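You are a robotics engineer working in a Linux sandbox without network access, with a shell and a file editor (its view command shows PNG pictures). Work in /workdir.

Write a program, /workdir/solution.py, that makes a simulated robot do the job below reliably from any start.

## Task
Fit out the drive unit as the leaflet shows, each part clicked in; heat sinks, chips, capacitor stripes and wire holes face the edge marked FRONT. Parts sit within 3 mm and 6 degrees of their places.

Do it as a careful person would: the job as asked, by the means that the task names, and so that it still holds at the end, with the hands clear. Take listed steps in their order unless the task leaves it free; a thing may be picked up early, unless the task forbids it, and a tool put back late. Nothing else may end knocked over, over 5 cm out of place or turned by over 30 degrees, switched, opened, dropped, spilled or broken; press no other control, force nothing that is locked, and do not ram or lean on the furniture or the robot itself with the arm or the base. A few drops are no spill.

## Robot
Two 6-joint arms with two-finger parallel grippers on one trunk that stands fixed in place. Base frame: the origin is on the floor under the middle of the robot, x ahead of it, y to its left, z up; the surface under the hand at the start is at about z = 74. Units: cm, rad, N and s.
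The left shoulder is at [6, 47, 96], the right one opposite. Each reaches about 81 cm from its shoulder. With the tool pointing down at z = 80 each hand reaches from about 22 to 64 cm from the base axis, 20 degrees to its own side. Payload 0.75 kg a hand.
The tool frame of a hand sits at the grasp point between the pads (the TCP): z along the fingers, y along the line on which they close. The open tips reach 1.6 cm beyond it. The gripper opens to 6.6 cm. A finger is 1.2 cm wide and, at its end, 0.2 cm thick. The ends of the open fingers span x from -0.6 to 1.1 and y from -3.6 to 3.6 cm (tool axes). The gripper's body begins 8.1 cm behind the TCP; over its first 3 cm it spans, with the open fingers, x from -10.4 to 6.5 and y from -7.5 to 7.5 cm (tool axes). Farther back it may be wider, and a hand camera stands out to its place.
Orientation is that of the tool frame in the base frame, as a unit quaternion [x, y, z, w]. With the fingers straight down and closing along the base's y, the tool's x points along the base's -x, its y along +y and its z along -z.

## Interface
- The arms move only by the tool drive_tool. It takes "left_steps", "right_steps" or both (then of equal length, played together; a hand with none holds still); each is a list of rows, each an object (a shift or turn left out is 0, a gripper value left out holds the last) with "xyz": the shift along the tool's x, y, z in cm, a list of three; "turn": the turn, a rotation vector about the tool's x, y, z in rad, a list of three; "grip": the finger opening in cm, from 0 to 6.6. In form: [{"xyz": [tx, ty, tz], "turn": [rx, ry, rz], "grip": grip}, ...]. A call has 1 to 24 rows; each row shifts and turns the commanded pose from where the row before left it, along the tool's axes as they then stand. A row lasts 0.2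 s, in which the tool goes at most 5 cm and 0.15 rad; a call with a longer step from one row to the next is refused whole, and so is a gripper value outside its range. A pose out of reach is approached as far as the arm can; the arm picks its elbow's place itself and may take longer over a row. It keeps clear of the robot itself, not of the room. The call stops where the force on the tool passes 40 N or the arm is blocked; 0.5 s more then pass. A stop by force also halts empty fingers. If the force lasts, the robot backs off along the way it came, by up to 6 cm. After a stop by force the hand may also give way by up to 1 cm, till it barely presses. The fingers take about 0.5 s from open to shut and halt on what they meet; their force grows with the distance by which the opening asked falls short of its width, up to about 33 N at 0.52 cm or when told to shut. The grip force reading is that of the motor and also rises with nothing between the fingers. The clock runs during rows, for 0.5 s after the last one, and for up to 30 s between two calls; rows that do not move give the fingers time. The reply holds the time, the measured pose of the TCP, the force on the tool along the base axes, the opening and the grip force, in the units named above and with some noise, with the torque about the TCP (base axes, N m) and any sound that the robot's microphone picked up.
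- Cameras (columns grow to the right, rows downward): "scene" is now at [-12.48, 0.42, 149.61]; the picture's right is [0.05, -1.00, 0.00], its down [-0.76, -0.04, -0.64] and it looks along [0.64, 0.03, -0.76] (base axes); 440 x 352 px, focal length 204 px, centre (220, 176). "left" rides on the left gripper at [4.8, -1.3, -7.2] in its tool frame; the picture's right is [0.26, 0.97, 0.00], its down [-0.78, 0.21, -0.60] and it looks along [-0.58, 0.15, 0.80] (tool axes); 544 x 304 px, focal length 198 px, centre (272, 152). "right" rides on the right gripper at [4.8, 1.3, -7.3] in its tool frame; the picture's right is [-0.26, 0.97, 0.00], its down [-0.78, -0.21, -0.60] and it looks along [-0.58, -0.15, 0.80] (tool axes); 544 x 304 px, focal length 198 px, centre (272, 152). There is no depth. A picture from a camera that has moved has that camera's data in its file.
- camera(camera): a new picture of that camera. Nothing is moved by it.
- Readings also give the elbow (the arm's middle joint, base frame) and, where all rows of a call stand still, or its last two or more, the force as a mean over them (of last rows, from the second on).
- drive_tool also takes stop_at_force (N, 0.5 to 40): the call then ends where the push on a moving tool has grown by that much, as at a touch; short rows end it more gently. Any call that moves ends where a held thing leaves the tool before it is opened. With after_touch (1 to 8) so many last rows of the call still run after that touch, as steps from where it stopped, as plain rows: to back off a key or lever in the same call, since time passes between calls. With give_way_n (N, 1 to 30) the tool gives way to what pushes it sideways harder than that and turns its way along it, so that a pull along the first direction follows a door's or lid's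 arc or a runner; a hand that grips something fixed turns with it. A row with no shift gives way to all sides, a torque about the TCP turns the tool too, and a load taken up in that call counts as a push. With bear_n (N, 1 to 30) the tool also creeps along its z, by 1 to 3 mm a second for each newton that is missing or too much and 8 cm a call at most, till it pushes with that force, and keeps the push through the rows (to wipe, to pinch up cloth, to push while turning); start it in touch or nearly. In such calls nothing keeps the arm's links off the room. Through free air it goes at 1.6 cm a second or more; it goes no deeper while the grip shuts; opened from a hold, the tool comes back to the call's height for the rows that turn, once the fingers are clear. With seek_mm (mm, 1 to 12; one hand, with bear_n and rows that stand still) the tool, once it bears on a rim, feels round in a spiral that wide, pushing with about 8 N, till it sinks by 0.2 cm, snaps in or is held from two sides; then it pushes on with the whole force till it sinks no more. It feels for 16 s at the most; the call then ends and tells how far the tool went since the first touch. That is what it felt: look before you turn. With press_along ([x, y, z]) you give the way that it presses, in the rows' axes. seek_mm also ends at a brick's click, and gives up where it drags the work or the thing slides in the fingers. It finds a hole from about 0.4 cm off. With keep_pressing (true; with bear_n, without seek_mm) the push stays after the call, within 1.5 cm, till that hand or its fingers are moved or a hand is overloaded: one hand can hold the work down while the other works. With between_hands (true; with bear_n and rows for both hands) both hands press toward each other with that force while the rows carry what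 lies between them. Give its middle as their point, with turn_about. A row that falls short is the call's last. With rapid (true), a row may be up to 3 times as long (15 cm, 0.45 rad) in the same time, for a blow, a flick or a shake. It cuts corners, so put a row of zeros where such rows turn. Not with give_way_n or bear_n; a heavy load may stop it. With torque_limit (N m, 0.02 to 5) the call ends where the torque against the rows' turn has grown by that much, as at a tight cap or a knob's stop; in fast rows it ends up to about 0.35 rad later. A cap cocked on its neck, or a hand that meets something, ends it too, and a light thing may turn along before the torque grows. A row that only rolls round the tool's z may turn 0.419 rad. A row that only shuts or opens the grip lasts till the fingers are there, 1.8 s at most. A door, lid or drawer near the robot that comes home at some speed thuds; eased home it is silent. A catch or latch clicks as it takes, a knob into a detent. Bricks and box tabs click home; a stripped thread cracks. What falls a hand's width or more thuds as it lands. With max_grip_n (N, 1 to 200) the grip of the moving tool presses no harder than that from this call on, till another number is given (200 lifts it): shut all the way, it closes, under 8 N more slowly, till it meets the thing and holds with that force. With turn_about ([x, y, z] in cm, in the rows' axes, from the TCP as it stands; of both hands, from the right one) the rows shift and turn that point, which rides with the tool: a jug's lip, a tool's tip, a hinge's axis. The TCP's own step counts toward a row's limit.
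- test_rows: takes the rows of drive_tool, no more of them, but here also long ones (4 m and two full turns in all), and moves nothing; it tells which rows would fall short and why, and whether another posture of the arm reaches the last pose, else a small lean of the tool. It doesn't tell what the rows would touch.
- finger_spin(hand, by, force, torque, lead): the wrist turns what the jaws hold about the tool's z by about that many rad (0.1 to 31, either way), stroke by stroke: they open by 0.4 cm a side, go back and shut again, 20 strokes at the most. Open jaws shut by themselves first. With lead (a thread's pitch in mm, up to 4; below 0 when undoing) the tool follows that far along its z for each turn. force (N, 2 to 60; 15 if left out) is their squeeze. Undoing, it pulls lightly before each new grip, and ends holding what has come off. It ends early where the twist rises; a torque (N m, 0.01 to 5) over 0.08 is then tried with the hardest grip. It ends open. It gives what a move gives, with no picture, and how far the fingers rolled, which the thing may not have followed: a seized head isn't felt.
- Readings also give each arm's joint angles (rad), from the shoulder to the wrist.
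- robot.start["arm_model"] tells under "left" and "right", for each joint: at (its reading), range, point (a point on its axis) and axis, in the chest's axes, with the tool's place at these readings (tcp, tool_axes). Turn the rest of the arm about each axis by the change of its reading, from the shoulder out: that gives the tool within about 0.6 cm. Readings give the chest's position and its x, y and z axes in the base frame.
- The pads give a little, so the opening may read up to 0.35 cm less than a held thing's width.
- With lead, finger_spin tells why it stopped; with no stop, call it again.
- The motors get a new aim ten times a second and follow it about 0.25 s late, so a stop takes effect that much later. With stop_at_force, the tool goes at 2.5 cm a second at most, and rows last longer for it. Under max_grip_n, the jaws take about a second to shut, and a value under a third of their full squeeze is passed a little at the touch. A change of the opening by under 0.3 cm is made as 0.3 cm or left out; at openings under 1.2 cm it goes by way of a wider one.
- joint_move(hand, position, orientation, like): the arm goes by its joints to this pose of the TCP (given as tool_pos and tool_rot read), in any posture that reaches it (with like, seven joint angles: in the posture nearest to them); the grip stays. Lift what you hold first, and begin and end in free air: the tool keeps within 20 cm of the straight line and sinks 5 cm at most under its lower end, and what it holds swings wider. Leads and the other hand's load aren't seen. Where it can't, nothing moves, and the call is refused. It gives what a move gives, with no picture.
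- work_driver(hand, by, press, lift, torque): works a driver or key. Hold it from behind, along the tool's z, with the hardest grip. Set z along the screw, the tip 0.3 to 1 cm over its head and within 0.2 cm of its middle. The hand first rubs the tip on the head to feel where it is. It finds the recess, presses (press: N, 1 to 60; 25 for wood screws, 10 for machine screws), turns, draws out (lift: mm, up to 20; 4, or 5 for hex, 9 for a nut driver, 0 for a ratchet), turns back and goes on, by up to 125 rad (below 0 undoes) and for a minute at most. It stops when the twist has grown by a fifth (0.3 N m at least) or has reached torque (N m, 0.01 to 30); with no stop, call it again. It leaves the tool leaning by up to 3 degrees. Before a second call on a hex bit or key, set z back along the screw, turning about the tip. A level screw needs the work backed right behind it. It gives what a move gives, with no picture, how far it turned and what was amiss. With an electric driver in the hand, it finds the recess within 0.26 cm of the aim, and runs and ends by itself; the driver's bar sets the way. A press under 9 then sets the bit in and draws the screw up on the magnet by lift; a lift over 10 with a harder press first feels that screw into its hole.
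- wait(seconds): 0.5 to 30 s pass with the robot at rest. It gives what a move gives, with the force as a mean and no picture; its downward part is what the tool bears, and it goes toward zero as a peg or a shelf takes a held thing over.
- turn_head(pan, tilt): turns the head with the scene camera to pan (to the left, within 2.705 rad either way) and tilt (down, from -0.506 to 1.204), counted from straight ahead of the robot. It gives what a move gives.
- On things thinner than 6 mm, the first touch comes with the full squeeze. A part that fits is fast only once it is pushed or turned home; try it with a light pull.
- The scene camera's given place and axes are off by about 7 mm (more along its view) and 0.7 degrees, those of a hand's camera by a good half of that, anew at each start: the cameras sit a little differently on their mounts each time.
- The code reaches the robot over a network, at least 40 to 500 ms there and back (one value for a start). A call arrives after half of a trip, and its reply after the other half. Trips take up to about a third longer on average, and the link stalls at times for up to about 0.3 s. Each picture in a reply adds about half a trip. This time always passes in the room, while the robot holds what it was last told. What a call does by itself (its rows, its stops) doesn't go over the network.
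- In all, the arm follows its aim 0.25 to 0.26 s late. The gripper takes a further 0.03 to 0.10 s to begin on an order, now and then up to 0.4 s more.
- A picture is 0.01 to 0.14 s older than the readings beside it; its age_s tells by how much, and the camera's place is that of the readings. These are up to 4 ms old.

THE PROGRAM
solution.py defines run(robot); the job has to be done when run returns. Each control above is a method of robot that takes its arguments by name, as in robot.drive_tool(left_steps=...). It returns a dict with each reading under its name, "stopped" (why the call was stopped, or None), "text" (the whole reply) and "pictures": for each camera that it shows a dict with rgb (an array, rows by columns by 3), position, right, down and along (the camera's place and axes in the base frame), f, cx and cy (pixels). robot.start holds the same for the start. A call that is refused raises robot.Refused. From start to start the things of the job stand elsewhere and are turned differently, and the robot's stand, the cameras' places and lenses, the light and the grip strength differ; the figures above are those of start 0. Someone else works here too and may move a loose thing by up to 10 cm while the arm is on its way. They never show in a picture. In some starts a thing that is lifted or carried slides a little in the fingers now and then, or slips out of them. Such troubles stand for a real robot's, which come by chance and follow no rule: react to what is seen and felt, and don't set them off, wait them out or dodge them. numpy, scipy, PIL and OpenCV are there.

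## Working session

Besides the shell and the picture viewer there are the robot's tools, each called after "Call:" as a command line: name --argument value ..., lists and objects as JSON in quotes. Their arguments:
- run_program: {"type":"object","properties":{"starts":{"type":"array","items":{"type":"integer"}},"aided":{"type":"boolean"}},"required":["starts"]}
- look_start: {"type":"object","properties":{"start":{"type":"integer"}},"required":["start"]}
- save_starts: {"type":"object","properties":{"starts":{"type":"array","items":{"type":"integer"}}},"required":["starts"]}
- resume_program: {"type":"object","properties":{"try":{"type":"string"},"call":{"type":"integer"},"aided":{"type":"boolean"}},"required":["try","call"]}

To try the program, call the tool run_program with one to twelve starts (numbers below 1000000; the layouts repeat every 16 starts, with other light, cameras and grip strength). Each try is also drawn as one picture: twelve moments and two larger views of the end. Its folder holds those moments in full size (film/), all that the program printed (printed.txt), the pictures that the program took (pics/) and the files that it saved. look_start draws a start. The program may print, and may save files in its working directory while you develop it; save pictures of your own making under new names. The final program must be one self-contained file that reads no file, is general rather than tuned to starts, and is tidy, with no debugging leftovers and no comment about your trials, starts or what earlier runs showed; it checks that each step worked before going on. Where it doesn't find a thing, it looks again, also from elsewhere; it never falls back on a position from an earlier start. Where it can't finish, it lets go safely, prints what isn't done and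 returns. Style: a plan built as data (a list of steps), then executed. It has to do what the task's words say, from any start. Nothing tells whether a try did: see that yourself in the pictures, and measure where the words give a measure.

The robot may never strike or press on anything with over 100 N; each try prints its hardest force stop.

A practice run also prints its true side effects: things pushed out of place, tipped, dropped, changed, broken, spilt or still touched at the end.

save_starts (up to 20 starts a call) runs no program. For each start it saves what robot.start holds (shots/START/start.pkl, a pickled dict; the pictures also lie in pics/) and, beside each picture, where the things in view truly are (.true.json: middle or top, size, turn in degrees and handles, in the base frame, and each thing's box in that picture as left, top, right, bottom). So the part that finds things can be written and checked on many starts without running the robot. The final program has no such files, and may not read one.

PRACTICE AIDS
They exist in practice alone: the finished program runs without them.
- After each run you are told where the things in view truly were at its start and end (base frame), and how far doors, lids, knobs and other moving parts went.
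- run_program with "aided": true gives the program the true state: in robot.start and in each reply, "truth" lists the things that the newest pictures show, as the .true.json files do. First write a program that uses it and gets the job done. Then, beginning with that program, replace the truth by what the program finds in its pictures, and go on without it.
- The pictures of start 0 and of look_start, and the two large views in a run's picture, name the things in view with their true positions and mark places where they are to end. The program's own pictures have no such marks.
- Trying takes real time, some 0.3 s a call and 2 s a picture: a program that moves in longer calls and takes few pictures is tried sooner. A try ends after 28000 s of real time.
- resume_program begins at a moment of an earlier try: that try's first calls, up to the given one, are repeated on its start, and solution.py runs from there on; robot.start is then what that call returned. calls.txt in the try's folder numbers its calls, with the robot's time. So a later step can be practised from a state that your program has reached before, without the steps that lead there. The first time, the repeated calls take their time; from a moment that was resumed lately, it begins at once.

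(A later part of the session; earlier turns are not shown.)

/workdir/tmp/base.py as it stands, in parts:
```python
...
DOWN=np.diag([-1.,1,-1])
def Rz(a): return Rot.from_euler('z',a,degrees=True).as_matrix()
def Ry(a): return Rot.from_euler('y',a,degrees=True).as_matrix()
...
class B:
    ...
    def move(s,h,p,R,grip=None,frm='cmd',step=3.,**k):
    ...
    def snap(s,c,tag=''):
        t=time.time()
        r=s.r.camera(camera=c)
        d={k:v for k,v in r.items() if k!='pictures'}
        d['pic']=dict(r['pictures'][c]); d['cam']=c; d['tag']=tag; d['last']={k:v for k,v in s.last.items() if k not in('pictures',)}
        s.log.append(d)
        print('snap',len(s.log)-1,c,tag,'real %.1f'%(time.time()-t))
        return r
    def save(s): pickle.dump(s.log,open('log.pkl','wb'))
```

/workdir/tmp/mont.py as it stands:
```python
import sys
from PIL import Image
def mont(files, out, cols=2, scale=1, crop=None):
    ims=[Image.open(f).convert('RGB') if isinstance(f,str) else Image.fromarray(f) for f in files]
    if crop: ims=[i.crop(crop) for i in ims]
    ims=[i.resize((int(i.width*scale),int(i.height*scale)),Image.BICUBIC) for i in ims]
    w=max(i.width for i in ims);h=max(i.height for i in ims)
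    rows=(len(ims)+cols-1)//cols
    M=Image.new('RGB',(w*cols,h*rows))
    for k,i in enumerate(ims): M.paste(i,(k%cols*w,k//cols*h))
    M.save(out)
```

```bash
cd /workdir; ls runs/003_start0 runs/003_start0/pics; cut -c1-1500 runs/003_start0/printed.txt | head -24; head -8 runs/003_start0/calls.txt | cut -c1-400; python3 -c "
import sys,pickle; sys.path.insert(0,'tmp')
from mont import *
L=pickle.load(open('runs/003_start0/log.pkl','rb'))
mont([l['pic']['rgb'][::-1,::-1] for l in L[:16]],'tmp/a.png',3,1)"
```

```text
runs/003_start0:
calls.txt
film
film.png
log.pkl
pics
printed.txt
solution.py

runs/003_start0/pics:
000_left.json
000_left.png
000_right.json
000_right.png
000_scene.json
000_scene.png
003_right.json
003_right.png
006_right.json
006_right.png
008_right.json
008_right.png
010_right.json
010_right.png
012_right.json
012_right.png
015_right.json
015_right.png
017_right.json
017_right.png
019_right.json
019_right.png
021_right.json
021_right.png
024_right.json
024_right.png
026_right.json
026_right.png
028_right.json
028_right.png
030_right.json
030_right.png
033_right.json
033_right.png
035_right.json
035_right.png
037_right.json
037_right.png
040_scene.json
040_scene.png
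['Refused', 'start']
left t 2.2 real 1.3 to [ 30.  30. 100.] err [ 0.33 -0.29 -0.2 ] [-0.46  0.11  0.11] F [4.6, -3.6, 0.3] None []
{'stopped': None, 'text': "time: 2.2\nleft_tool_pos: [30.33, 29.71, 99.8]\nleft_tool_rot: [-0.001, 1.0, -0.004, -0.001]\nleft_contact_force: [4.6, -3.6, 0.3]\nleft_moment: [-0.11, -0.27, 0.02]\nleft_finger_gap: 6.6\nleft_grip_force: 0.1\nleft_joint angles: [0.613, -0.176, 0.0, 1.977, 0.007, 1.339, 0.613]\nleft_elbow: [6.49, 46.7, 126.59]\nright_tool_pos: [35.68, -21.88, 101.72]\nright_tool_rot: [0.0, 1.0, -0.003, -0.004]\nright_contact_force: [0.3, 0.1, 0.0]\nright_moment: [0.04, -0.02, 0.02]\nright_finger_gap: 6.6\nright_grip_force: 0.0\nright_joint angles: [0.703, 0.112, 0.0, 1.576, 0.0, 1.464, 0.702]\nright_elbow: [13.1, -41.0, 125.24]\nleft joints allow a turn about the tool's z of: [3.665, -2.443]\nchest position: [-0.01, -0.0, 96.02]\nchest axes: [[1.0, 0.0, 0.0], [0.0, 1.0, 0.0], [0.0, 0.0, 1.0]]\nhead pan, tilt: [0.052, 0.871]", 'time': 2.2, 'left_tool_pos': [30.33, 29.71, 99.8], 'left_tool_rot': [-0.001, 1.0, -0.004, -0.001], 'left_contact_force': [4.6, -3.6, 0.3], 'left_moment': [-0.11, -0.27, 0.02], 'left_finger_gap': 6.6, 'left_grip_force': 0.1, 'left_joint angles': [0.613, -0.176, 0.0, 1.977, 0.007, 1.339, 0.613], 'left_elbow': [6.49, 46.7, 126.59], 'right_tool_pos': [35.68, -21.88, 101.72], 'right_tool_rot': [0.0, 1.0, -0.003, -0.004], 'right_contact_force': [0.3, 0.1, 0.0], 'right_moment': [0.04, -0.02, 0.02], 'right_finger_gap': 6.6, 'right_grip_force': 0.0, 'right_joint angles': [0.703, 0.112, 0.0, 1.576, 0.0, 1.464, 0.702], 'right_elbow': [13.1, -41.0, 125.2
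right t 4.9 real 1.8 to [ 58.   3. 103.] err [-5.72 -6.38 -0.19] [-1.02 10.4  -2.77] F [-3.1, -3.7, -0.4] None []
snap 0 right leaf real 0.7
right t 6.4 real 1.1 to [54.  3. 95.] err [-6.9  -6.32 -1.49] [-2.95 11.51 -3.17] F [9.5, 12.8, 0.5] None []
snap 1 right leaf real 0.9
right t 7.7 real 0.8 to [51.  3. 88.] err [-8.2  -6.48 -0.69] [-2.91 11.15 -3.17] F [8.0, 10.9, -2.5] None []
snap 2 right leaf real 0.6
right t 9.8 real 1.3 to [ 58.  -8. 103.] err [-6.27 -6.23 -2.37] [-2.69 11.76 -2.94] F [0.5, 0.2, -5.3] None []
snap 3 right leaf real 0.6
right t 11.0 real 0.9 to [54. -8. 95.] err [-7.39 -6.3  -0.66] [-2.39 11.46 -3.34] F [7.6, 7.7, -0.5] None []
snap 4 right leaf real 0.6
right t 12.3 real 0.9 to [51. -8. 88.] err [-8.52 -6.35  0.71] [-1.95 10.78 -3.33] F [4.7, 5.3, -0.5] None []
snap 5 right leaf real 0.9
right t 14.4 real 1.4 to [ 58. -19. 103.] err [-6.79 -6.2  -1.54] [-2.02 11.94 -2.81] F [0.2, 0.6, -4.4] None []
snap 6 right leaf real 0.6
right t 15.7 real 0.8 to [ 54. -19.  95.] err [-7.86 -6.36  0.16] [-1.71 11.53 -3.21] F [7.3, 4.8, -1.2] None []
snap 7 right leaf real 0.7
right t 16.9 real 0.8 to [ 51. -19.  88.] err [-9.06 -6.27  1.54] [-1.24 10.52 -3.22] F [5.3, 2.6, -0.4] None []
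snap 8 right leaf real 0.7
{'stopped': None, 'text': 'taken', 'taken': '', 'truth': [{'name': 'drive unit', 'centre': [45.5, -5.2, 76.0], 'size': [28.0, 19.4, 3.9], 'yaw': 83.0, 'tilt': 0, 'foot_top_z': [74.0, 77.9]}, {'name': 'power card', 'centre': [47.5, 32.0, 77.0], 'size': [5.4, 1.2, 5.2], 'yaw': -90.0, 'tilt': 2, 'foot_top_z': [74.4, 79.6]}, {'name': 'power card', 'centre': [47.5, 25.0, 77.0], 'size': [5.4, 1.2, 5.2], 'yaw': -90.0, 'tilt': 2, 'foot_top_z': [74.4, 79.6]}, {'name': 'power card', 'centre': [47.5, 18.0, 77.0], 'size': [5.4, 1.2, 5.2], 'yaw': -90.0, 'tilt': 2, 'foot_top_z': [74.4, 79.6]}, {'name': 'control card', 'centre': [42.0, 22.0, 77.0], 'size': [6.2, 0.5, 5.2], 'yaw': -90.0, 'tilt': 1, 'foot_top_z': [74.4, 79.6]}, {'name': 'relay', 'centre': [60.1, 22.6, 75.8], 'size': [1.8, 2.8, 3.6], 'yaw': -44.0, 'tilt': 0, 'foot_top_z': [74.0, 77.6]}, {'name': 'relay', 'centre': [46.0, 44.2, 75.8], 'size': [1.8, 2.8, 3.6], 'yaw': 81.0, 'tilt': 0, 'foot_top_z': [74.0, 77.6]}, {'name': 'capacitor', 'centre': [43.1, -25.4, 76.0], 'size': [2.5, 2.5, 4.0], 'yaw': 152.0, 'tilt': 0, 'foot_top_z': [74.0, 78.0]}, {'name': 'capacitor', 'centre': [31.8, -43.5, 76.0], 'size': [2.5, 2.5, 4.0], 'yaw': 93.0, 'tilt': 0, 'foot_top_z': [74.0, 78.0]}, {'name': 'choke', 'centre': [39.8, -44.5, 75.2], 'size': [2.8, 2.8, 2.4], 'yaw': 73.0, 'tilt': 0, 'foot_top_z': [74.0, 76.4]}, {'name': 'choke', 'centre': [47.1, -43.6, 75.2], 'size': [2.8, 2.8, 2.4], 'yaw': 61.0, 'tilt': 0, 'foot_top_z': [74.0, 76.4]}, {'name': 
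right t 19.4 real 1.4 to [ 42. -12.  83.] err [-9.41 -5.97  3.47] [-0.9   9.3  -2.91] F [-7.3, -5.6, 1.1] None []
snap 9 right board real 0.9
1 2.2 s drive_tool
2 4.9 s drive_tool
3 5.0 s camera
4 6.4 s drive_tool
5 6.5 s camera
6 7.7 s drive_tool
7 7.7 s camera
8 9.8 s drive_tool
```

View /workdir/tmp/a.png

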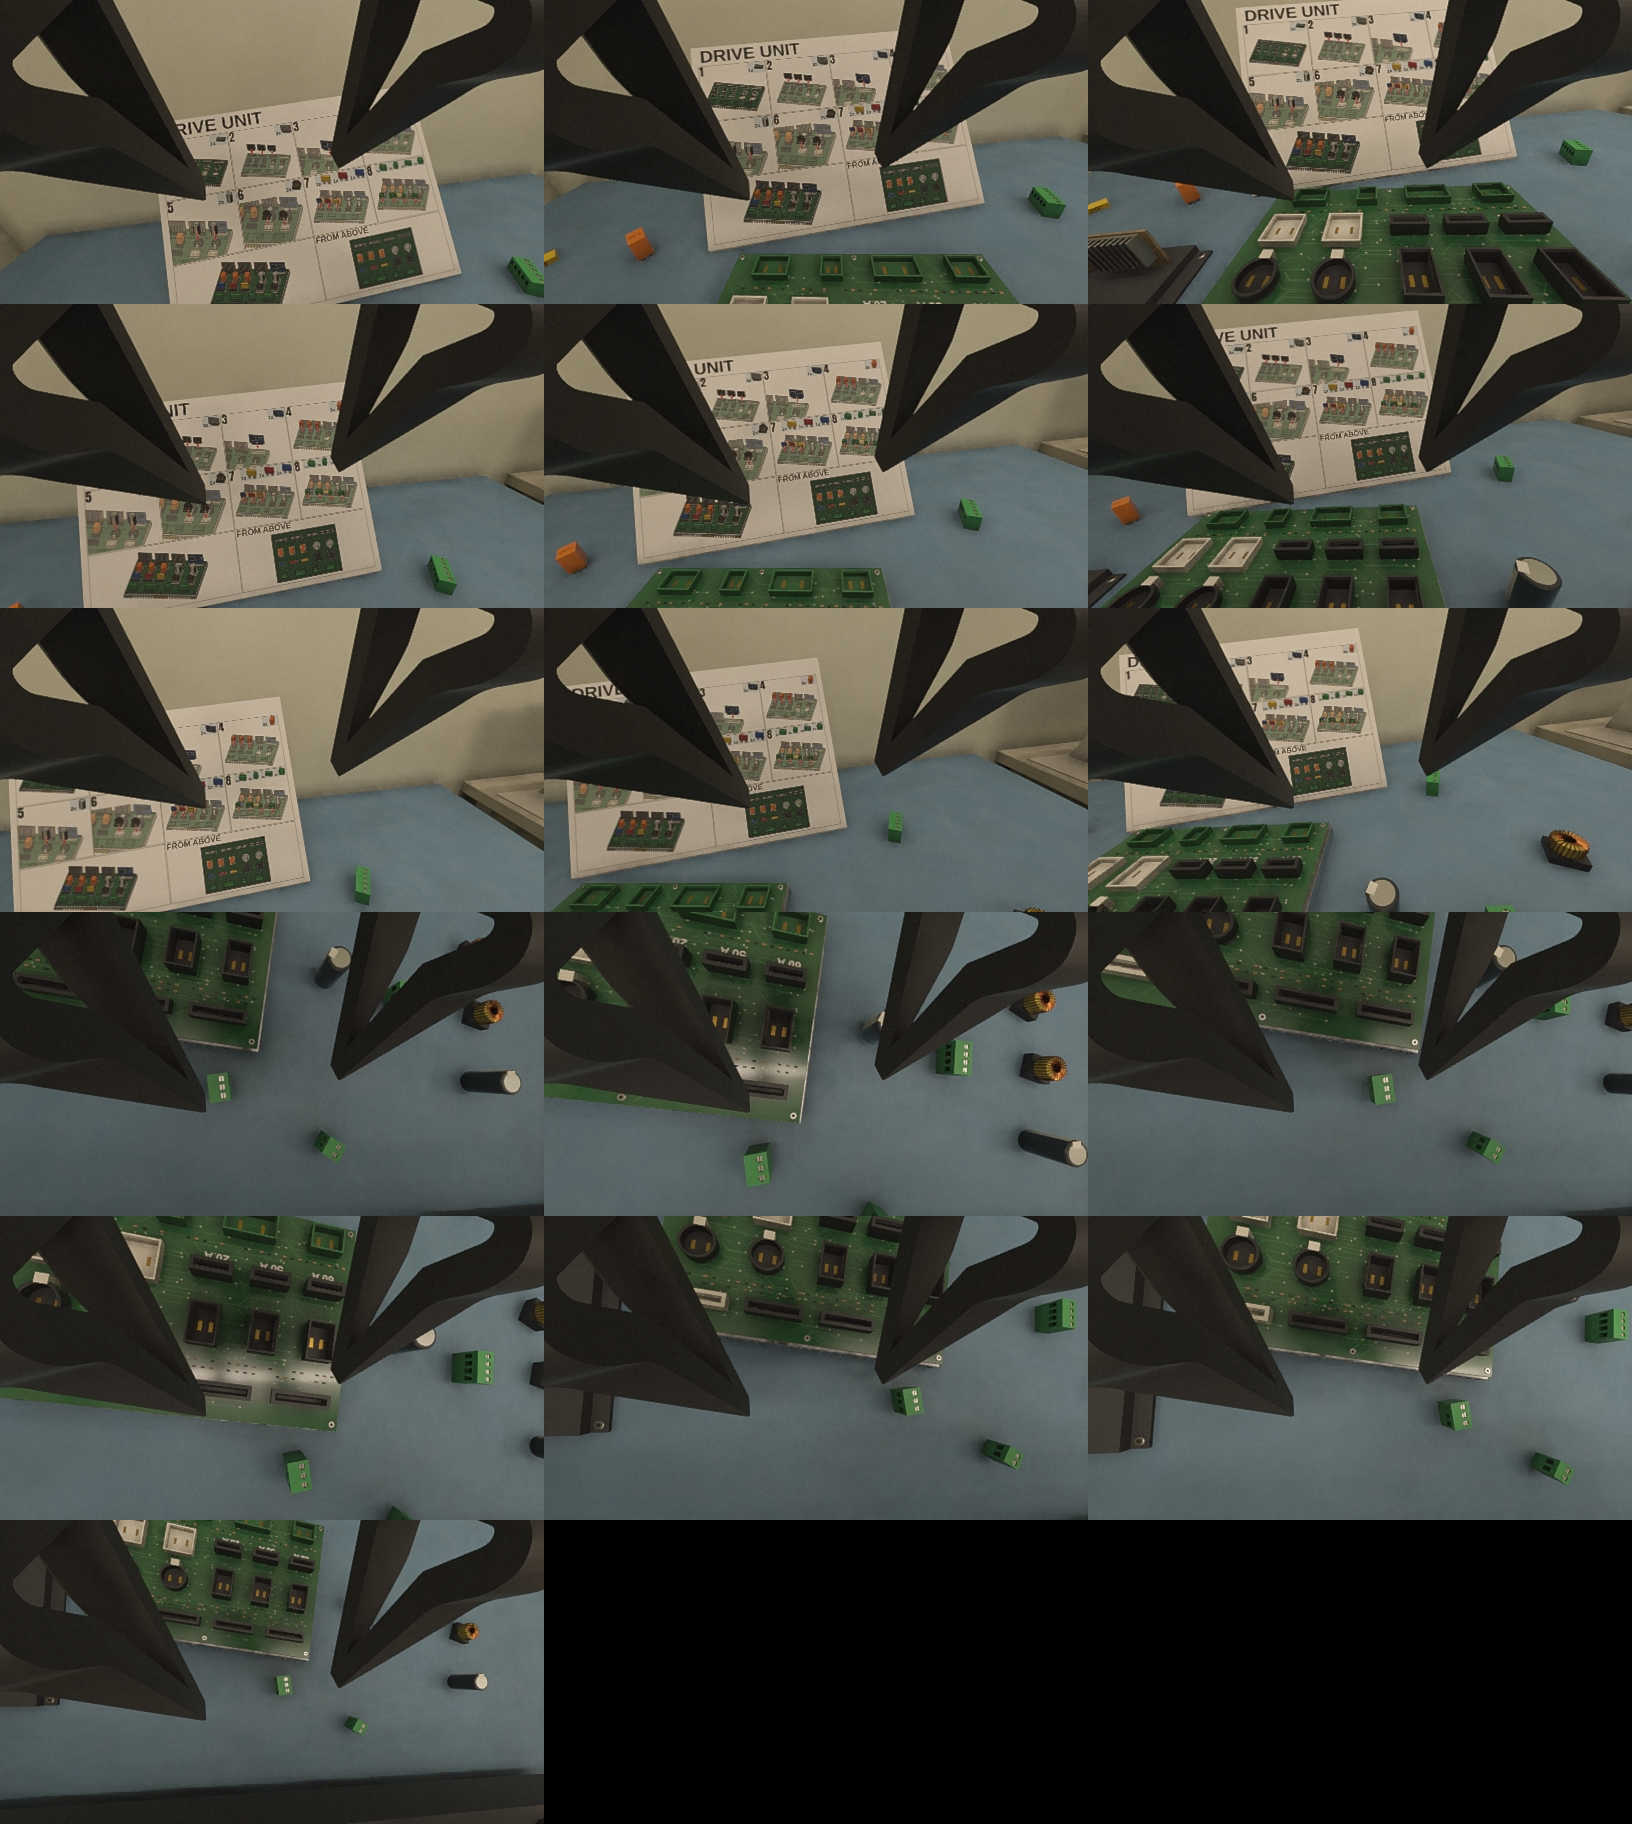

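```bash
cd /workdir; cat >> tmp/base.py <<'E'
SIDE={'left':1,'right':-1}
L1,L2,L3,OFF=30.594,30.0,20.0,np.arctan2(6,30)
LO=np.array([-3.05,-1.815,0.035,-3.054,-1.83,-3.054]);HI=np.array([3.05,1.22,3.1,3.054,2.199,3.054])
def rz(a): c,s=np.cos(a),np.sin(a); return np.array([[c,-s,0],[s,c,0],[0,0,1]])
def ry(a): c,s=np.cos(a),np.sin(a); return np.array([[c,0,s],[0,1,0],[-s,0,c]])
def ik(h,p,R,reach=59.5):
    w=np.array(p)-L3*R[:,2]-[6,47*SIDE[h],96]
    d=np.linalg.norm(w)
    if d>reach: return None
    a=np.arctan2(w[1],w[0]); e=np.arccos(w[2]/d)
    u=e-np.arccos((L1*L1+d*d-L2*L2)/(2*L1*d)); f=e+np.arccos((L2*L2+d*d-L1*L1)/(2*L2*d))
    M=(rz(a)@ry(f)).T@R
    q=np.array([a,u-OFF,f-u+OFF,np.arctan2(M[1,2],M[0,2]),np.arccos(M[2,2]),np.arctan2(M[2,1],-M[2,0])])
    q[[0,3,5]]*=-SIDE[h]
    return q if (q>LO).all() and (q<HI).all() else None
def campose(pic): return np.array(pic['position']),np.array([pic['right'],pic['down'],pic['along']]).T
def mount(start,h):
    c,C=campose(start['pictures'][h]); p=np.array(start[h+'_tool_pos']);R=Rot.from_quat(start[h+'_tool_rot']).as_matrix()
    return R.T@(c-p),R.T@C
E
python3 - <<'E'
import sys; sys.path.insert(0,'tmp')
from base import *
for i in range(0,16,2):
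    d=pickle.load(open(f'shots/{i}/start.pkl','rb'))
    for h in SIDE:
        p=np.array(d[h+'_tool_pos']);R=Rot.from_quat(d[h+'_tool_rot']).as_matrix()
        print((ik(h,p,R)-np.delete(d[h+'_joint angles'],2)).round(3), mount(d,h)[0].round(2), mount(d,h)[1][:,2].round(3))
d=pickle.load(open(f'shots/7/start.pkl','rb'))
pic=d['pictures']['scene'];c,C=campose(pic)
for u,v in [(50+357/2.5,80+130/2.5),(50+545/2.5,80+127/2.5)]:
    r=C@[(u-220)/pic['f'],(v-176)/pic['f'],1]; print(c+r*(74-c[2])/r[2])
from mont import *
mont(['shots/7/pics/000_scene.png'],'tmp/a.png',1,3)
E
```

```text
[-0.001 -0.003  0.002 -0.    -0.002  0.001] [ 4.86 -1.26 -7.35] [-0.577  0.154  0.802]
[-0.    -0.001 -0.001 -0.001  0.002  0.001] [ 4.72  1.2  -7.2 ] [-0.577 -0.151  0.803]
[ 0.001 -0.003  0.002 -0.002  0.001  0.001] [ 4.79 -1.33 -7.32] [-0.576  0.152  0.803]
[ 0.    -0.002  0.003 -0.002 -0.001  0.   ] [ 4.94  1.38 -7.2 ] [-0.576 -0.155  0.803]
[ 0.001 -0.002  0.004 -0.    -0.003  0.001] [ 4.77 -1.29 -7.35] [-0.577  0.153  0.802]
[-0.001 -0.003  0.002 -0.    -0.001 -0.001] [ 4.96  1.2  -7.17] [-0.577 -0.153  0.802]
[ 0.    -0.001  0.     0.     0.     0.001] [ 4.86 -1.33 -7.3 ] [-0.577  0.155  0.802]
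[ 0.    -0.    -0.001 -0.001  0.002  0.002] [ 4.8   1.37 -7.19] [-0.577 -0.151  0.803]
[-0.    -0.002  0.003  0.001  0.001 -0.002] [ 4.89 -1.28 -7.29] [-0.577  0.152  0.803]
[-0.001 -0.002  0.002  0.     0.001 -0.001] [ 4.72  1.29 -7.18] [-0.576 -0.154  0.803]
[-0.    -0.002  0.001  0.     0.     0.002] [ 4.82 -1.27 -7.31] [-0.577  0.155  0.802]
[-0.    -0.    -0.    -0.     0.001  0.002] [ 4.78  1.19 -7.2 ] [-0.577 -0.151  0.803]
[ 0.    -0.002  0.001 -0.001  0.001  0.   ] [ 4.88 -1.24 -7.36] [-0.577  0.152  0.802]
[-0.    -0.003  0.    -0.    -0.    -0.   ] [ 4.73  1.19 -7.18] [-0.577 -0.154  0.802]
[ 0.    -0.002 -0.    -0.001  0.     0.001] [ 4.78 -1.31 -7.3 ] [-0.579  0.151  0.802]
[ 0.001 -0.005  0.004 -0.002 -0.003 -0.   ] [ 4.94  1.38 -7.2 ] [-0.578 -0.155  0.802]
[56.87237342 19.57785076 74.        ]
[ 60.03856208 -23.28123078  74.        ]
```

View /workdir/tmp/a.png

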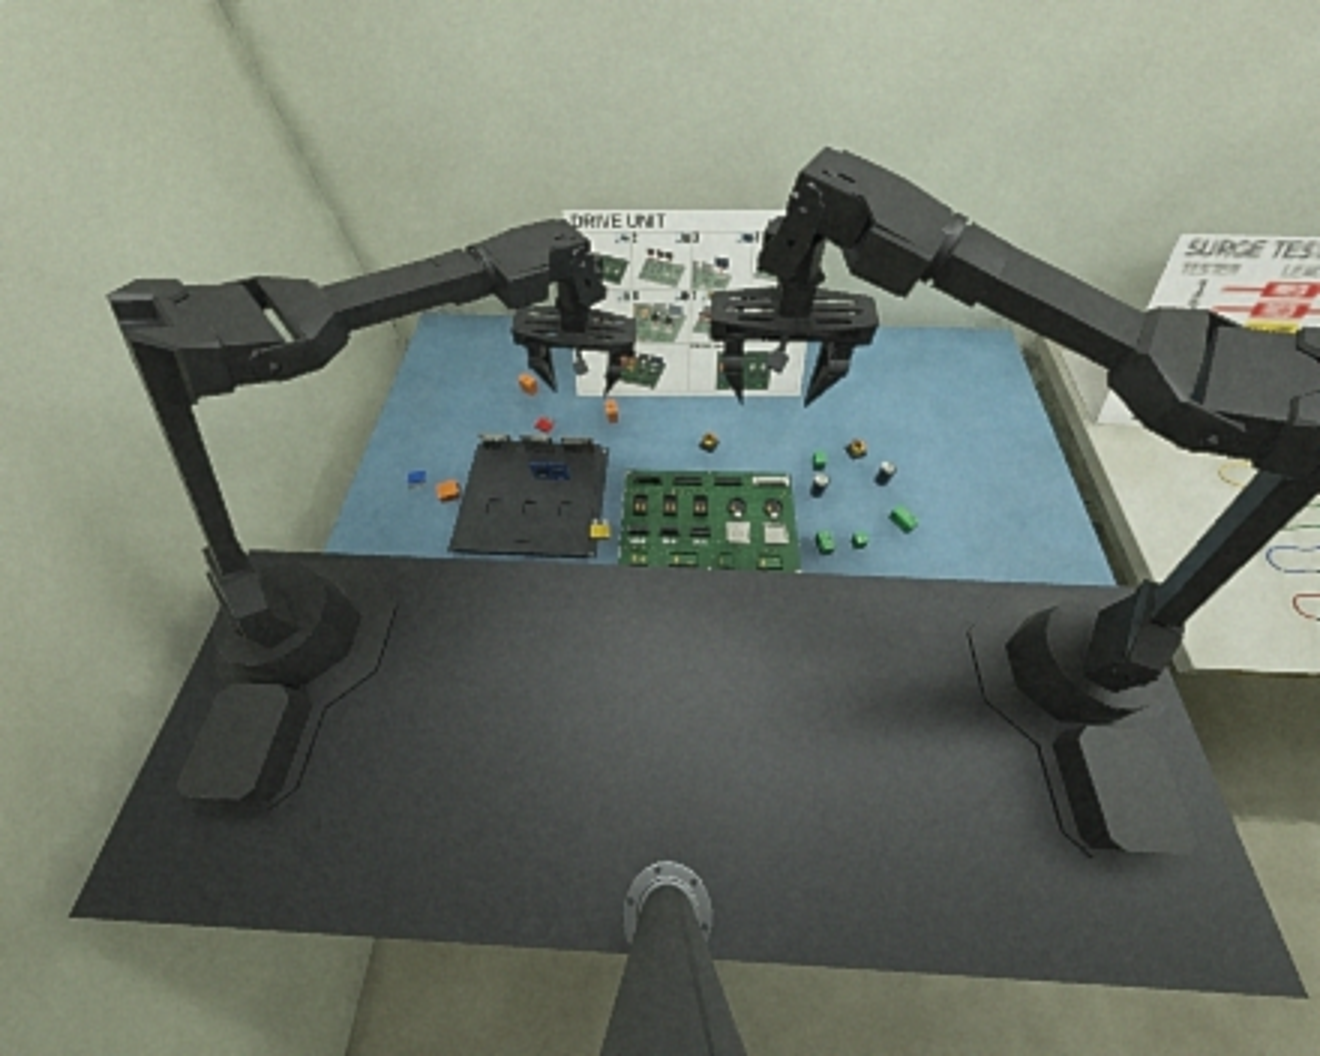

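```bash
cd /workdir; cat tmp/base.py > solution.py; cat >> solution.py <<'E'
def run(robot):
    b=B(robot)
    b.move('right',[30,-35,100],DOWN)
    def leaf(s,t): return np.array([56.9,19.6,74])+s*np.array([.072,-.997,0])+t*np.array([.42,.03,.9])
    n=np.array([.9,.065,-.42])
    for h,ss in(('left',(5,16)),('right',(27,37))):
        R=Rz(-20*SIDE[h])@Ry(-50)@DOWN
        for s in ss:
            for t in (26,17,9):
                p=leaf(s,t)-n*5.5
                print(ik(h,p,R))
                if ik(h,p,R) is None: continue
                r=b.move(h,p,R); b.snap(h,'leaf')
        b.move(h,[35,SIDE[h]*35,95],DOWN)
    h='left'
    b.move(h,[40,10,88],DOWN)
    for ax in range(3):
      p=np.array([40,10,88.])
      for sg in (1,-1):
        for i in range(8):
            p[ax]+=sg*0.2
            b.move(h,p,DOWN); print(b.last['left_joint angles'])
    for i in range(3):
        r=robot.wait(seconds=1);print(r['left_tool_pos'],r['left_contact_force'])
    b.save()
E
```

```text
(no output)
```

Call:
run_program --starts '[7]'

```text
start 7: the program ran to its end; ended at 104 s after 77 calls; force stops 0; side effects: none; picture: runs/004_start7/film.png
truly, at the start (base frame, cm): drive unit middle [29.7, -4.5, 76.0], turned -89.0 degrees; power card middle [42.5, 32.0, 77.0], turned -90.0 degrees; power card middle [42.5, 25.0, 77.0], turned -90.0 degrees; power card middle [42.5, 18.0, 77.0], turned -90.0 degrees; control card middle [37.0, 22.0, 77.0], turned -90.0 degrees; relay middle [57.8, 29.5, 75.8], turned 146.0 degrees; relay middle [51.9, 13.2, 75.8], turned -78.0 degrees; relay middle [34.2, 39.0, 74.9], turned 112.0 degrees; capacitor middle [37.3, -22.8, 76.0], turned 173.0 degrees; capacitor middle [40.2, -34.0, 76.0],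 turned 142.0 degrees; choke middle [46.1, -30.4, 75.2], turned 112.0 degrees; choke middle [46.5, -4.6, 75.2], turned 63.0 degrees; blue fuse middle [36.4, 45.4, 74.4], turned 102.0 degrees; red fuse middle [50.0, 25.3, 74.4], turned -114.0 degrees; yellow fuse middle [28.2, 12.9, 74.8], turned -83.0 degrees; three-way terminal block middle [43.0, -23.5, 75.3], turned 179.0 degrees
truly, at the end (base frame, cm): drive unit middle [29.7, -4.5, 76.0], turned -89.0 degrees; power card middle [42.5, 32.0, 77.0], turned -90.0 degrees; power card middle [42.5, 25.0, 77.0], turned -90.0 degrees; power card middle [42.5, 18.0, 77.0], turned -90.0 degrees; control card middle [37.0, 22.0, 77.0], turned -90.0 degrees; relay middle [57.8, 29.5, 75.8], turned 146.0 degrees; relay middle [34.2, 39.0, 74.9], turned 112.0 degrees; capacitor middle [37.3, -22.8, 76.0], turned 173.0 degrees; capacitor middle [40.2, -34.0, 76.0], turned 142.0 degrees; choke middle [46.1, -30.4, 75.2], turned 112.0 degrees; choke middle [46.5, -4.6, 75.2], turned 63.0 degrees; yellow fuse middle [28.2, 12.9, 74.8], turned -83.0 degrees; three-way terminal block middle [43.0, -23.5, 75.3], turned 179.0 degrees; five-way terminal block middle [31.8, -35.9, 75.3], turned -143.0 degrees; two-way terminal block middle [27.6, -28.2, 75.3], turned 101.0 degrees; four-way terminal block middle [26.9, -22.8, 75.3], turned -165.0 degrees
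2, 1.251, 0.824]
left t 81.6 real 0.9 to [40.  10.  88.4] err [-0.03  0.09 -0.02] [-0.11  0.    0.  ] F [-3.6, 6.2, -0.9] None []
[0.827, 0.588, 0.0, 1.297, 0.002, 1.255, 0.824]
left t 82.8 real 0.9 to [40.  10.  88.6] err [-0.04  0.09 -0.1 ] [0.   0.11 0.  ] F [-5.7, 7.4, -1.7] None []
[0.827, 0.588, 0.0, 1.293, 0.002, 1.26, 0.824]
left t 84.0 real 1.0 to [40.  10.  88.8] err [-0.05  0.09 -0.23] [0.11 0.11 0.  ] F [-5.8, 6.2, -0.8] None []
[0.827, 0.588, 0.0, 1.29, 0.002, 1.265, 0.824]
left t 85.1 real 0.7 to [40. 10. 89.] err [-0.05  0.1  -0.3 ] [0.23 0.34 0.  ] F [-4.8, 4.9, -2.3] None []
[0.827, 0.588, 0.0, 1.286, 0.002, 1.274, 0.826]
left t 86.4 real 1.3 to [40.  10.  89.2] err [-0.03  0.11 -0.37] [0.34 0.34 0.  ] F [-4.7, 5.6, -2.3] None []
[0.827, 0.588, 0.0, 1.281, 0.002, 1.279, 0.826]
left t 87.6 real 0.9 to [40.  10.  89.4] err [-0.07  0.15 -0.53] [0.34 0.46 0.  ] F [-3.3, 3.9, -2.0] None []
[0.827, 0.588, 0.0, 1.281, 0.002, 1.283, 0.826]
left t 88.7 real 0.9 to [40.  10.  89.6] err [-0.12  0.18 -0.62] [0.46 0.46 0.  ] F [-4.4, 4.6, -3.0] None []
[0.827, 0.588, 0.0, 1.278, 0.002, 1.29, 0.826]
left t 89.8 real 0.7 to [40.  10.  89.4] err [-0.1   0.16 -0.39] [0.46 0.46 0.  ] F [0.5, 0.9, -0.4] None []
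[0.827, 0.588, 0.0, 1.276, 0.002, 1.29, 0.826]
left t 91.0 real 0.7 to [40.  10.  89.2] err [-0.06  0.09 -0.18] [ 0.34  0.46 -0.11] F [-0.6, 2.3, -0.2] None []
[0.827, 0.588, 0.0, 1.276, 0.002, 1.288, 0.826]
left t 92.1 real 1.4 to [40. 10. 89.] err [0.03 0.   0.02] [ 0.11  0.11 -0.11] F [1.0, -1.7, 0.7] None []
[0.827, 0.588, 0.0, 1.276, 0.002, 1.281, 0.826]
left t 93.3 real 0.9 to [40.  10.  88.8] err [ 0.07 -0.05  0.21] [-0.11  0.   -0.11] F [-0.3, 0.0, 1.4] None []
[0.827, 0.588, 0.0, 1.276, 0.002, 1.278, 0.826]
left t 94.5 real 0.9 to [40.  10.  88.6] err [ 0.15 -0.15  0.38] [-0.34 -0.34 -0.11] F [1.8, -1.6, 2.8] None []
[0.827, 0.588, 0.0, 1.276, 0.002, 1.271, 0.826]
left t 95.7 real 1.0 to [40.  10.  88.4] err [ 0.12 -0.16  0.48] [-0.34 -0.34 -0.11] F [2.6, -3.2, 2.5] None []
[0.827, 0.588, 0.0, 1.279, 0.002, 1.265, 0.826]
left t 96.8 real 0.8 to [40.  10.  88.2] err [ 0.17 -0.18  0.61] [-0.46 -0.46 -0.11] F [0.5, 0.4, 3.2] None []
[0.827, 0.588, 0.0, 1.281, 0.002, 1.262, 0.826]
left t 98.1 real 1.4 to [40. 10. 88.] err [ 0.17 -0.21  0.73] [-0.57 -0.46 -0.11] F [1.6, -2.0, 2.0] None []
[0.827, 0.59, 0.0, 1.283, 0.002, 1.257, 0.826]
[40.18, 9.81, 88.67] [2.4, -0.4, 2.2]
[40.15, 9.82, 88.62] [0.4, -0.2, 2.4]
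[40.13, 9.84, 88.57] [-1.4, 0.7, 2.2]
```

```bash
cd /workdir; d=$(ls -d runs/*|tail -1); cut -c1-200 $d/printed.txt | tail -103 | paste - - | sed 's/real//;s/None \[\]//;s/left t//' | tr -s ' '; python3 -c "
import sys,pickle; sys.path.insert(0,'tmp')
from mont import *
L=pickle.load(open('$d/log.pkl','rb'))
mont([l['pic']['rgb'][::-1,::-1] for l in L[:16]],'tmp/a.png',3,1.6,(90,70,470,304))"
```

```text
right t 35.0 1.4 to [ 58.39 -17.38 84.41] err [0.35 0.23 0.77] [ 1.17 -0.12 -0.91] F [-0.1, 1.7, 1.0] 	snap 10 right leaf real 0.8
right t 38.8 2.2 to [ 35. -35. 95.] err [ 0.3 0.31 -0.41] [0.34 0.46 0.34] F [7.2, 2.4, 0.4] 	 41.5 real 2.4 to [40. 10. 88.] err [0.13 0.08 0.39] [-0.46 0. 0. ] F [-7.3, 7.0, -1.3] None []
 42.6 0.9 to [40.2 10. 88. ] err [ 0.06 -0.11 0.42] [-0.46 -0.11 0. ] F [-7.2, 8.1, -0.6] 	[0.824, 0.597, 0.0, 1.279, 0.005, 1.258, 0.822]
 43.8 0.9 to [40.4 10. 88. ] err [-0.01 -0.11 0.33] [-0.46 0. 0.11] F [-7.8, 8.1, -0.3] 	[0.822, 0.602, 0.0, 1.276, 0.005, 1.26, 0.822]
 45.0 1.4 to [40.6 10. 88. ] err [-0.01 -0.1 0.4 ] [-0.46 0. 0.23] F [-7.8, 7.7, -0.5] 	[0.819, 0.604, 0.0, 1.269, 0.005, 1.264, 0.82]
 46.1 0.9 to [40.8 10. 88. ] err [-0.05 -0.1 0.36] [-0.46 0. 0.23] F [-8.1, 8.3, -0.9] 	[0.817, 0.609, 0.0, 1.26, 0.005, 1.267, 0.817]
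 47.3 1.1 to [41. 10. 88.] err [-0.12 -0.12 0.37] [-0.46 0. 0.11] F [-8.0, 7.9, -0.6] 	[0.815, 0.613, 0.0, 1.255, 0.005, 1.269, 0.815]
 48.5 1.0 to [41.2 10. 88. ] err [-0.17 -0.08 0.31] [-0.34 0. 0.11] F [-7.3, 7.4, 0.0] 	[0.813, 0.618, 0.0, 1.248, 0.005, 1.272, 0.813]
 49.7 1.0 to [41.4 10. 88. ] err [-0.16 -0.07 0.33] [-0.34 0. 0.11] F [-8.0, 7.3, -1.3] 	[0.81, 0.623, 0.0, 1.239, 0.005, 1.276, 0.81]
 51.0 1.3 to [41.6 10. 88. ] err [-0.18 -0.09 0.33] [-0.34 0. 0.11] F [-7.5, 6.9, -0.1] 	[0.806, 0.627, 0.0, 1.23, 0.003, 1.279, 0.806]
 52.1 0.8 to [41.4 10. 88. ] err [ 0.06 -0.09 0.33] [-0.34 0. 0.11] F [-3.0, 4.5, -0.6] 	[0.806, 0.628, 0.0, 1.229, 0.003, 1.281, 0.806]
 53.3 0.9 to [41.2 10. 88. ] err [ 0.21 -0.13 0.33] [-0.34 0. 0.11] F [3.3, -2.7, 2.1] 	[0.808, 0.628, 0.0, 1.229, 0.003, 1.281, 0.806]
 54.5 0.9 to [41. 10. 88.] err [0.2 0. 0.04] [0. 0.34 0. ] F [4.7, -4.7, 1.1] 	[0.808, 0.628, 0.0, 1.239, 0.003, 1.278, 0.806]
 55.7 0.8 to [40.8 10. 88. ] err [ 0.16 -0.07 -0.18] [0.11 0.46 0. ] F [5.4, -5.1, 0.9] 	[0.813, 0.628, 0.0, 1.246, 0.003, 1.274, 0.81]
 56.9 1.5 to [40.6 10. 88. ] err [ 0.19 0.03 -0.42] [0.34 0.57 0. ] F [6.3, -6.4, 1.5] 	[0.813, 0.628, 0.0, 1.253, 0.003, 1.271, 0.812]
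 58.1 0.8 to [40.4 10. 88. ] err [ 0.12 0. -0.66] [0.46 0.69 0. ] F [6.9, -7.4, 0.4] 	[0.819, 0.628, 0.0, 1.264, 0.003, 1.265, 0.815]
 59.2 0.8 to [40.2 10. 88. ] err [ 0.13 0.06 -0.93] [0.69 0.92 0. ] F [7.3, -7.6, -0.1] 	[0.82, 0.628, 0.0, 1.272, 0.003, 1.26, 0.819]
 60.4 0.8 to [40. 10. 88.] err [ 0.11 0.01 -1.08] [0.8 1.03 0. ] F [7.8, -8.2, -1.0] 	[0.824, 0.627, 0.0, 1.279, 0.003, 1.257, 0.822]
 61.6 1.0 to [40. 10.2 88. ] err [-0.04 -0.01 -1.25] [1.03 1.15 0. ] F [6.8, -9.2, 0.2] 	[0.824, 0.625, 0.0, 1.292, 0.003, 1.251, 0.822]
 62.9 1.5 to [40. 10.4 88. ] err [-0.19 -0.03 -1.25] [1.03 1.15 0. ] F [8.3, -8.0, -1.8] 	[0.824, 0.616, 0.0, 1.306, 0.002, 1.246, 0.822]
 64.0 0.9 to [40. 10.6 88. ] err [-0.12 -0.03 -1.18] [1.03 1.03 0.23] F [8.8, -8.8, -1.5] 	[0.82, 0.613, 0.0, 1.311, 0.002, 1.244, 0.822]
 65.2 0.8 to [40. 10.8 88. ] err [-0.16 -0.07 -1.18] [0.92 1.03 0.11] F [7.0, -9.6, -0.7] 	[0.819, 0.606, 0.0, 1.323, 0.002, 1.239, 0.82]
 66.3 0.9 to [40. 11. 88.] err [-0.07 -0.03 -1.19] [0.92 1.03 0.11] F [8.1, -9.5, -1.6] 	[0.815, 0.602, 0.0, 1.328, 0.002, 1.236, 0.815]
 67.5 0.8 to [40. 11.2 88. ] err [-0.1 -0.06 -1.2 ] [0.92 1.03 0.11] F [7.6, -8.6, -1.1] 	[0.813, 0.597, 0.0, 1.337, 0.002, 1.23, 0.813]
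 68.7 1.4 to [40. 11.4 88. ] err [-0.13 0.02 -1.15] [0.92 1.03 0.11] F [7.2, -9.0, -1.9] 	[0.81, 0.588, 0.0, 1.351, 0.002, 1.225, 0.81]
 69.9 0.9 to [40. 11.6 88. ] err [-0.16 -0.04 -1.12] [0.92 1.03 0.11] F [7.9, -8.9, -1.8] 	[0.808, 0.585, 0.0, 1.358, 0.002, 1.223, 0.808]
 71.1 0.9 to [40. 11.4 88. ] err [-0.16 0.18 -1.1 ] [0.92 1.03 0.11] F [3.9, -3.7, -2.6] 	[0.808, 0.585, 0.0, 1.358, 0.002, 1.223, 0.808]
 72.3 0.8 to [40. 11.2 88. ] err [-0.17 0.35 -1.07] [0.92 1.03 0.11] F [-1.2, 2.2, -3.3] 	[0.808, 0.583, 0.0, 1.358, 0.002, 1.223, 0.808]
 73.7 0.9 to [40. 11. 88.] err [-0.11 0.31 -0.82] [ 0.69 0.69 -0.11] F [-3.2, 3.9, -2.9] 	[0.81, 0.583, 0.0, 1.349, 0.002, 1.227, 0.808]
 74.8 1.4 to [40. 10.8 88. ] err [-0.05 0.23 -0.5 ] [ 0.46 0.46 -0.11] F [-4.2, 4.7, -2.6] 	[0.813, 0.583, 0.0, 1.339, 0.002, 1.232, 0.812]
 75.9 1.0 to [40. 10.6 88. ] err [-0.03 0.26 -0.29] [ 0.23 0.34 -0.11] F [-5.1, 5.6, -1.9] 	[0.815, 0.583, 0.0, 1.332, 0.002, 1.234, 0.813]
 77.0 0.8 to [40. 10.4 88. ] err [-0.05 0.21 -0.05] [ 0. 0.11 -0.11] F [-6.2, 6.6, -1.0] 	[0.819, 0.583, 0.0, 1.323, 0.002, 1.237, 0.817]
 78.2 0.9 to [40. 10.2 88. ] err [0.09 0.16 0.33] [-0.23 -0.23 -0.11] F [-7.1, 8.2, -0.8] 	[0.82, 0.583, 0.0, 1.311, 0.002, 1.244, 0.819]
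 79.3 0.8 to [40. 10. 88.] err [0.08 0.12 0.31] [-0.23 -0.23 0. ] F [-7.3, 7.8, -0.9] 	[0.824, 0.588, 0.0, 1.3, 0.002, 1.248, 0.822]
 80.5 1.3 to [40. 10. 88.2] err [-0.01 0.07 0.17] [-0.23 -0.11 0. ] F [-7.2, 6.2, -1.1] 	[0.827, 0.588, 0.0, 1.299, 0.002, 1.251, 0.824]
 81.6 0.9 to [40. 10. 88.4] err [-0.03 0.09 -0.02] [-0.11 0. 0. ] F [-3.6, 6.2, -0.9] 	[0.827, 0.588, 0.0, 1.297, 0.002, 1.255, 0.824]
 82.8 0.9 to [40. 10. 88.6] err [-0.04 0.09 -0.1 ] [0. 0.11 0. ] F [-5.7, 7.4, -1.7] 	[0.827, 0.588, 0.0, 1.293, 0.002, 1.26, 0.824]
 84.0 1.0 to [40. 10. 88.8] err [-0.05 0.09 -0.23] [0.11 0.11 0. ] F [-5.8, 6.2, -0.8] 	[0.827, 0.588, 0.0, 1.29, 0.002, 1.265, 0.824]
 85.1 0.7 to [40. 10. 89.] err [-0.05 0.1 -0.3 ] [0.23 0.34 0. ] F [-4.8, 4.9, -2.3] 	[0.827, 0.588, 0.0, 1.286, 0.002, 1.274, 0.826]
 86.4 1.3 to [40. 10. 89.2] err [-0.03 0.11 -0.37] [0.34 0.34 0. ] F [-4.7, 5.6, -2.3] 	[0.827, 0.588, 0.0, 1.281, 0.002, 1.279, 0.826]
 87.6 0.9 to [40. 10. 89.4] err [-0.07 0.15 -0.53] [0.34 0.46 0. ] F [-3.3, 3.9, -2.0] 	[0.827, 0.588, 0.0, 1.281, 0.002, 1.283, 0.826]
 88.7 0.9 to [40. 10. 89.6] err [-0.12 0.18 -0.62] [0.46 0.46 0. ] F [-4.4, 4.6, -3.0] 	[0.827, 0.588, 0.0, 1.278, 0.002, 1.29, 0.826]
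 89.8 0.7 to [40. 10. 89.4] err [-0.1 0.16 -0.39] [0.46 0.46 0. ] F [0.5, 0.9, -0.4] 	[0.827, 0.588, 0.0, 1.276, 0.002, 1.29, 0.826]
 91.0 0.7 to [40. 10. 89.2] err [-0.06 0.09 -0.18] [ 0.34 0.46 -0.11] F [-0.6, 2.3, -0.2] 	[0.827, 0.588, 0.0, 1.276, 0.002, 1.288, 0.826]
 92.1 1.4 to [40. 10. 89.] err [0.03 0. 0.02] [ 0.11 0.11 -0.11] F [1.0, -1.7, 0.7] 	[0.827, 0.588, 0.0, 1.276, 0.002, 1.281, 0.826]
 93.3 0.9 to [40. 10. 88.8] err [ 0.07 -0.05 0.21] [-0.11 0. -0.11] F [-0.3, 0.0, 1.4] 	[0.827, 0.588, 0.0, 1.276, 0.002, 1.278, 0.826]
 94.5 0.9 to [40. 10. 88.6] err [ 0.15 -0.15 0.38] [-0.34 -0.34 -0.11] F [1.8, -1.6, 2.8] 	[0.827, 0.588, 0.0, 1.276, 0.002, 1.271, 0.826]
 95.7 1.0 to [40. 10. 88.4] err [ 0.12 -0.16 0.48] [-0.34 -0.34 -0.11] F [2.6, -3.2, 2.5] 	[0.827, 0.588, 0.0, 1.279, 0.002, 1.265, 0.826]
 96.8 0.8 to [40. 10. 88.2] err [ 0.17 -0.18 0.61] [-0.46 -0.46 -0.11] F [0.5, 0.4, 3.2] 	[0.827, 0.588, 0.0, 1.281, 0.002, 1.262, 0.826]
 98.1 1.4 to [40. 10. 88.] err [ 0.17 -0.21 0.73] [-0.57 -0.46 -0.11] F [1.6, -2.0, 2.0] 	[0.827, 0.59, 0.0, 1.283, 0.002, 1.257, 0.826]
[40.18, 9.81, 88.67] [2.4, -0.4, 2.2]	[40.15, 9.82, 88.62] [0.4, -0.2, 2.4]
[40.13, 9.84, 88.57] [-1.4, 0.7, 2.2]	
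```

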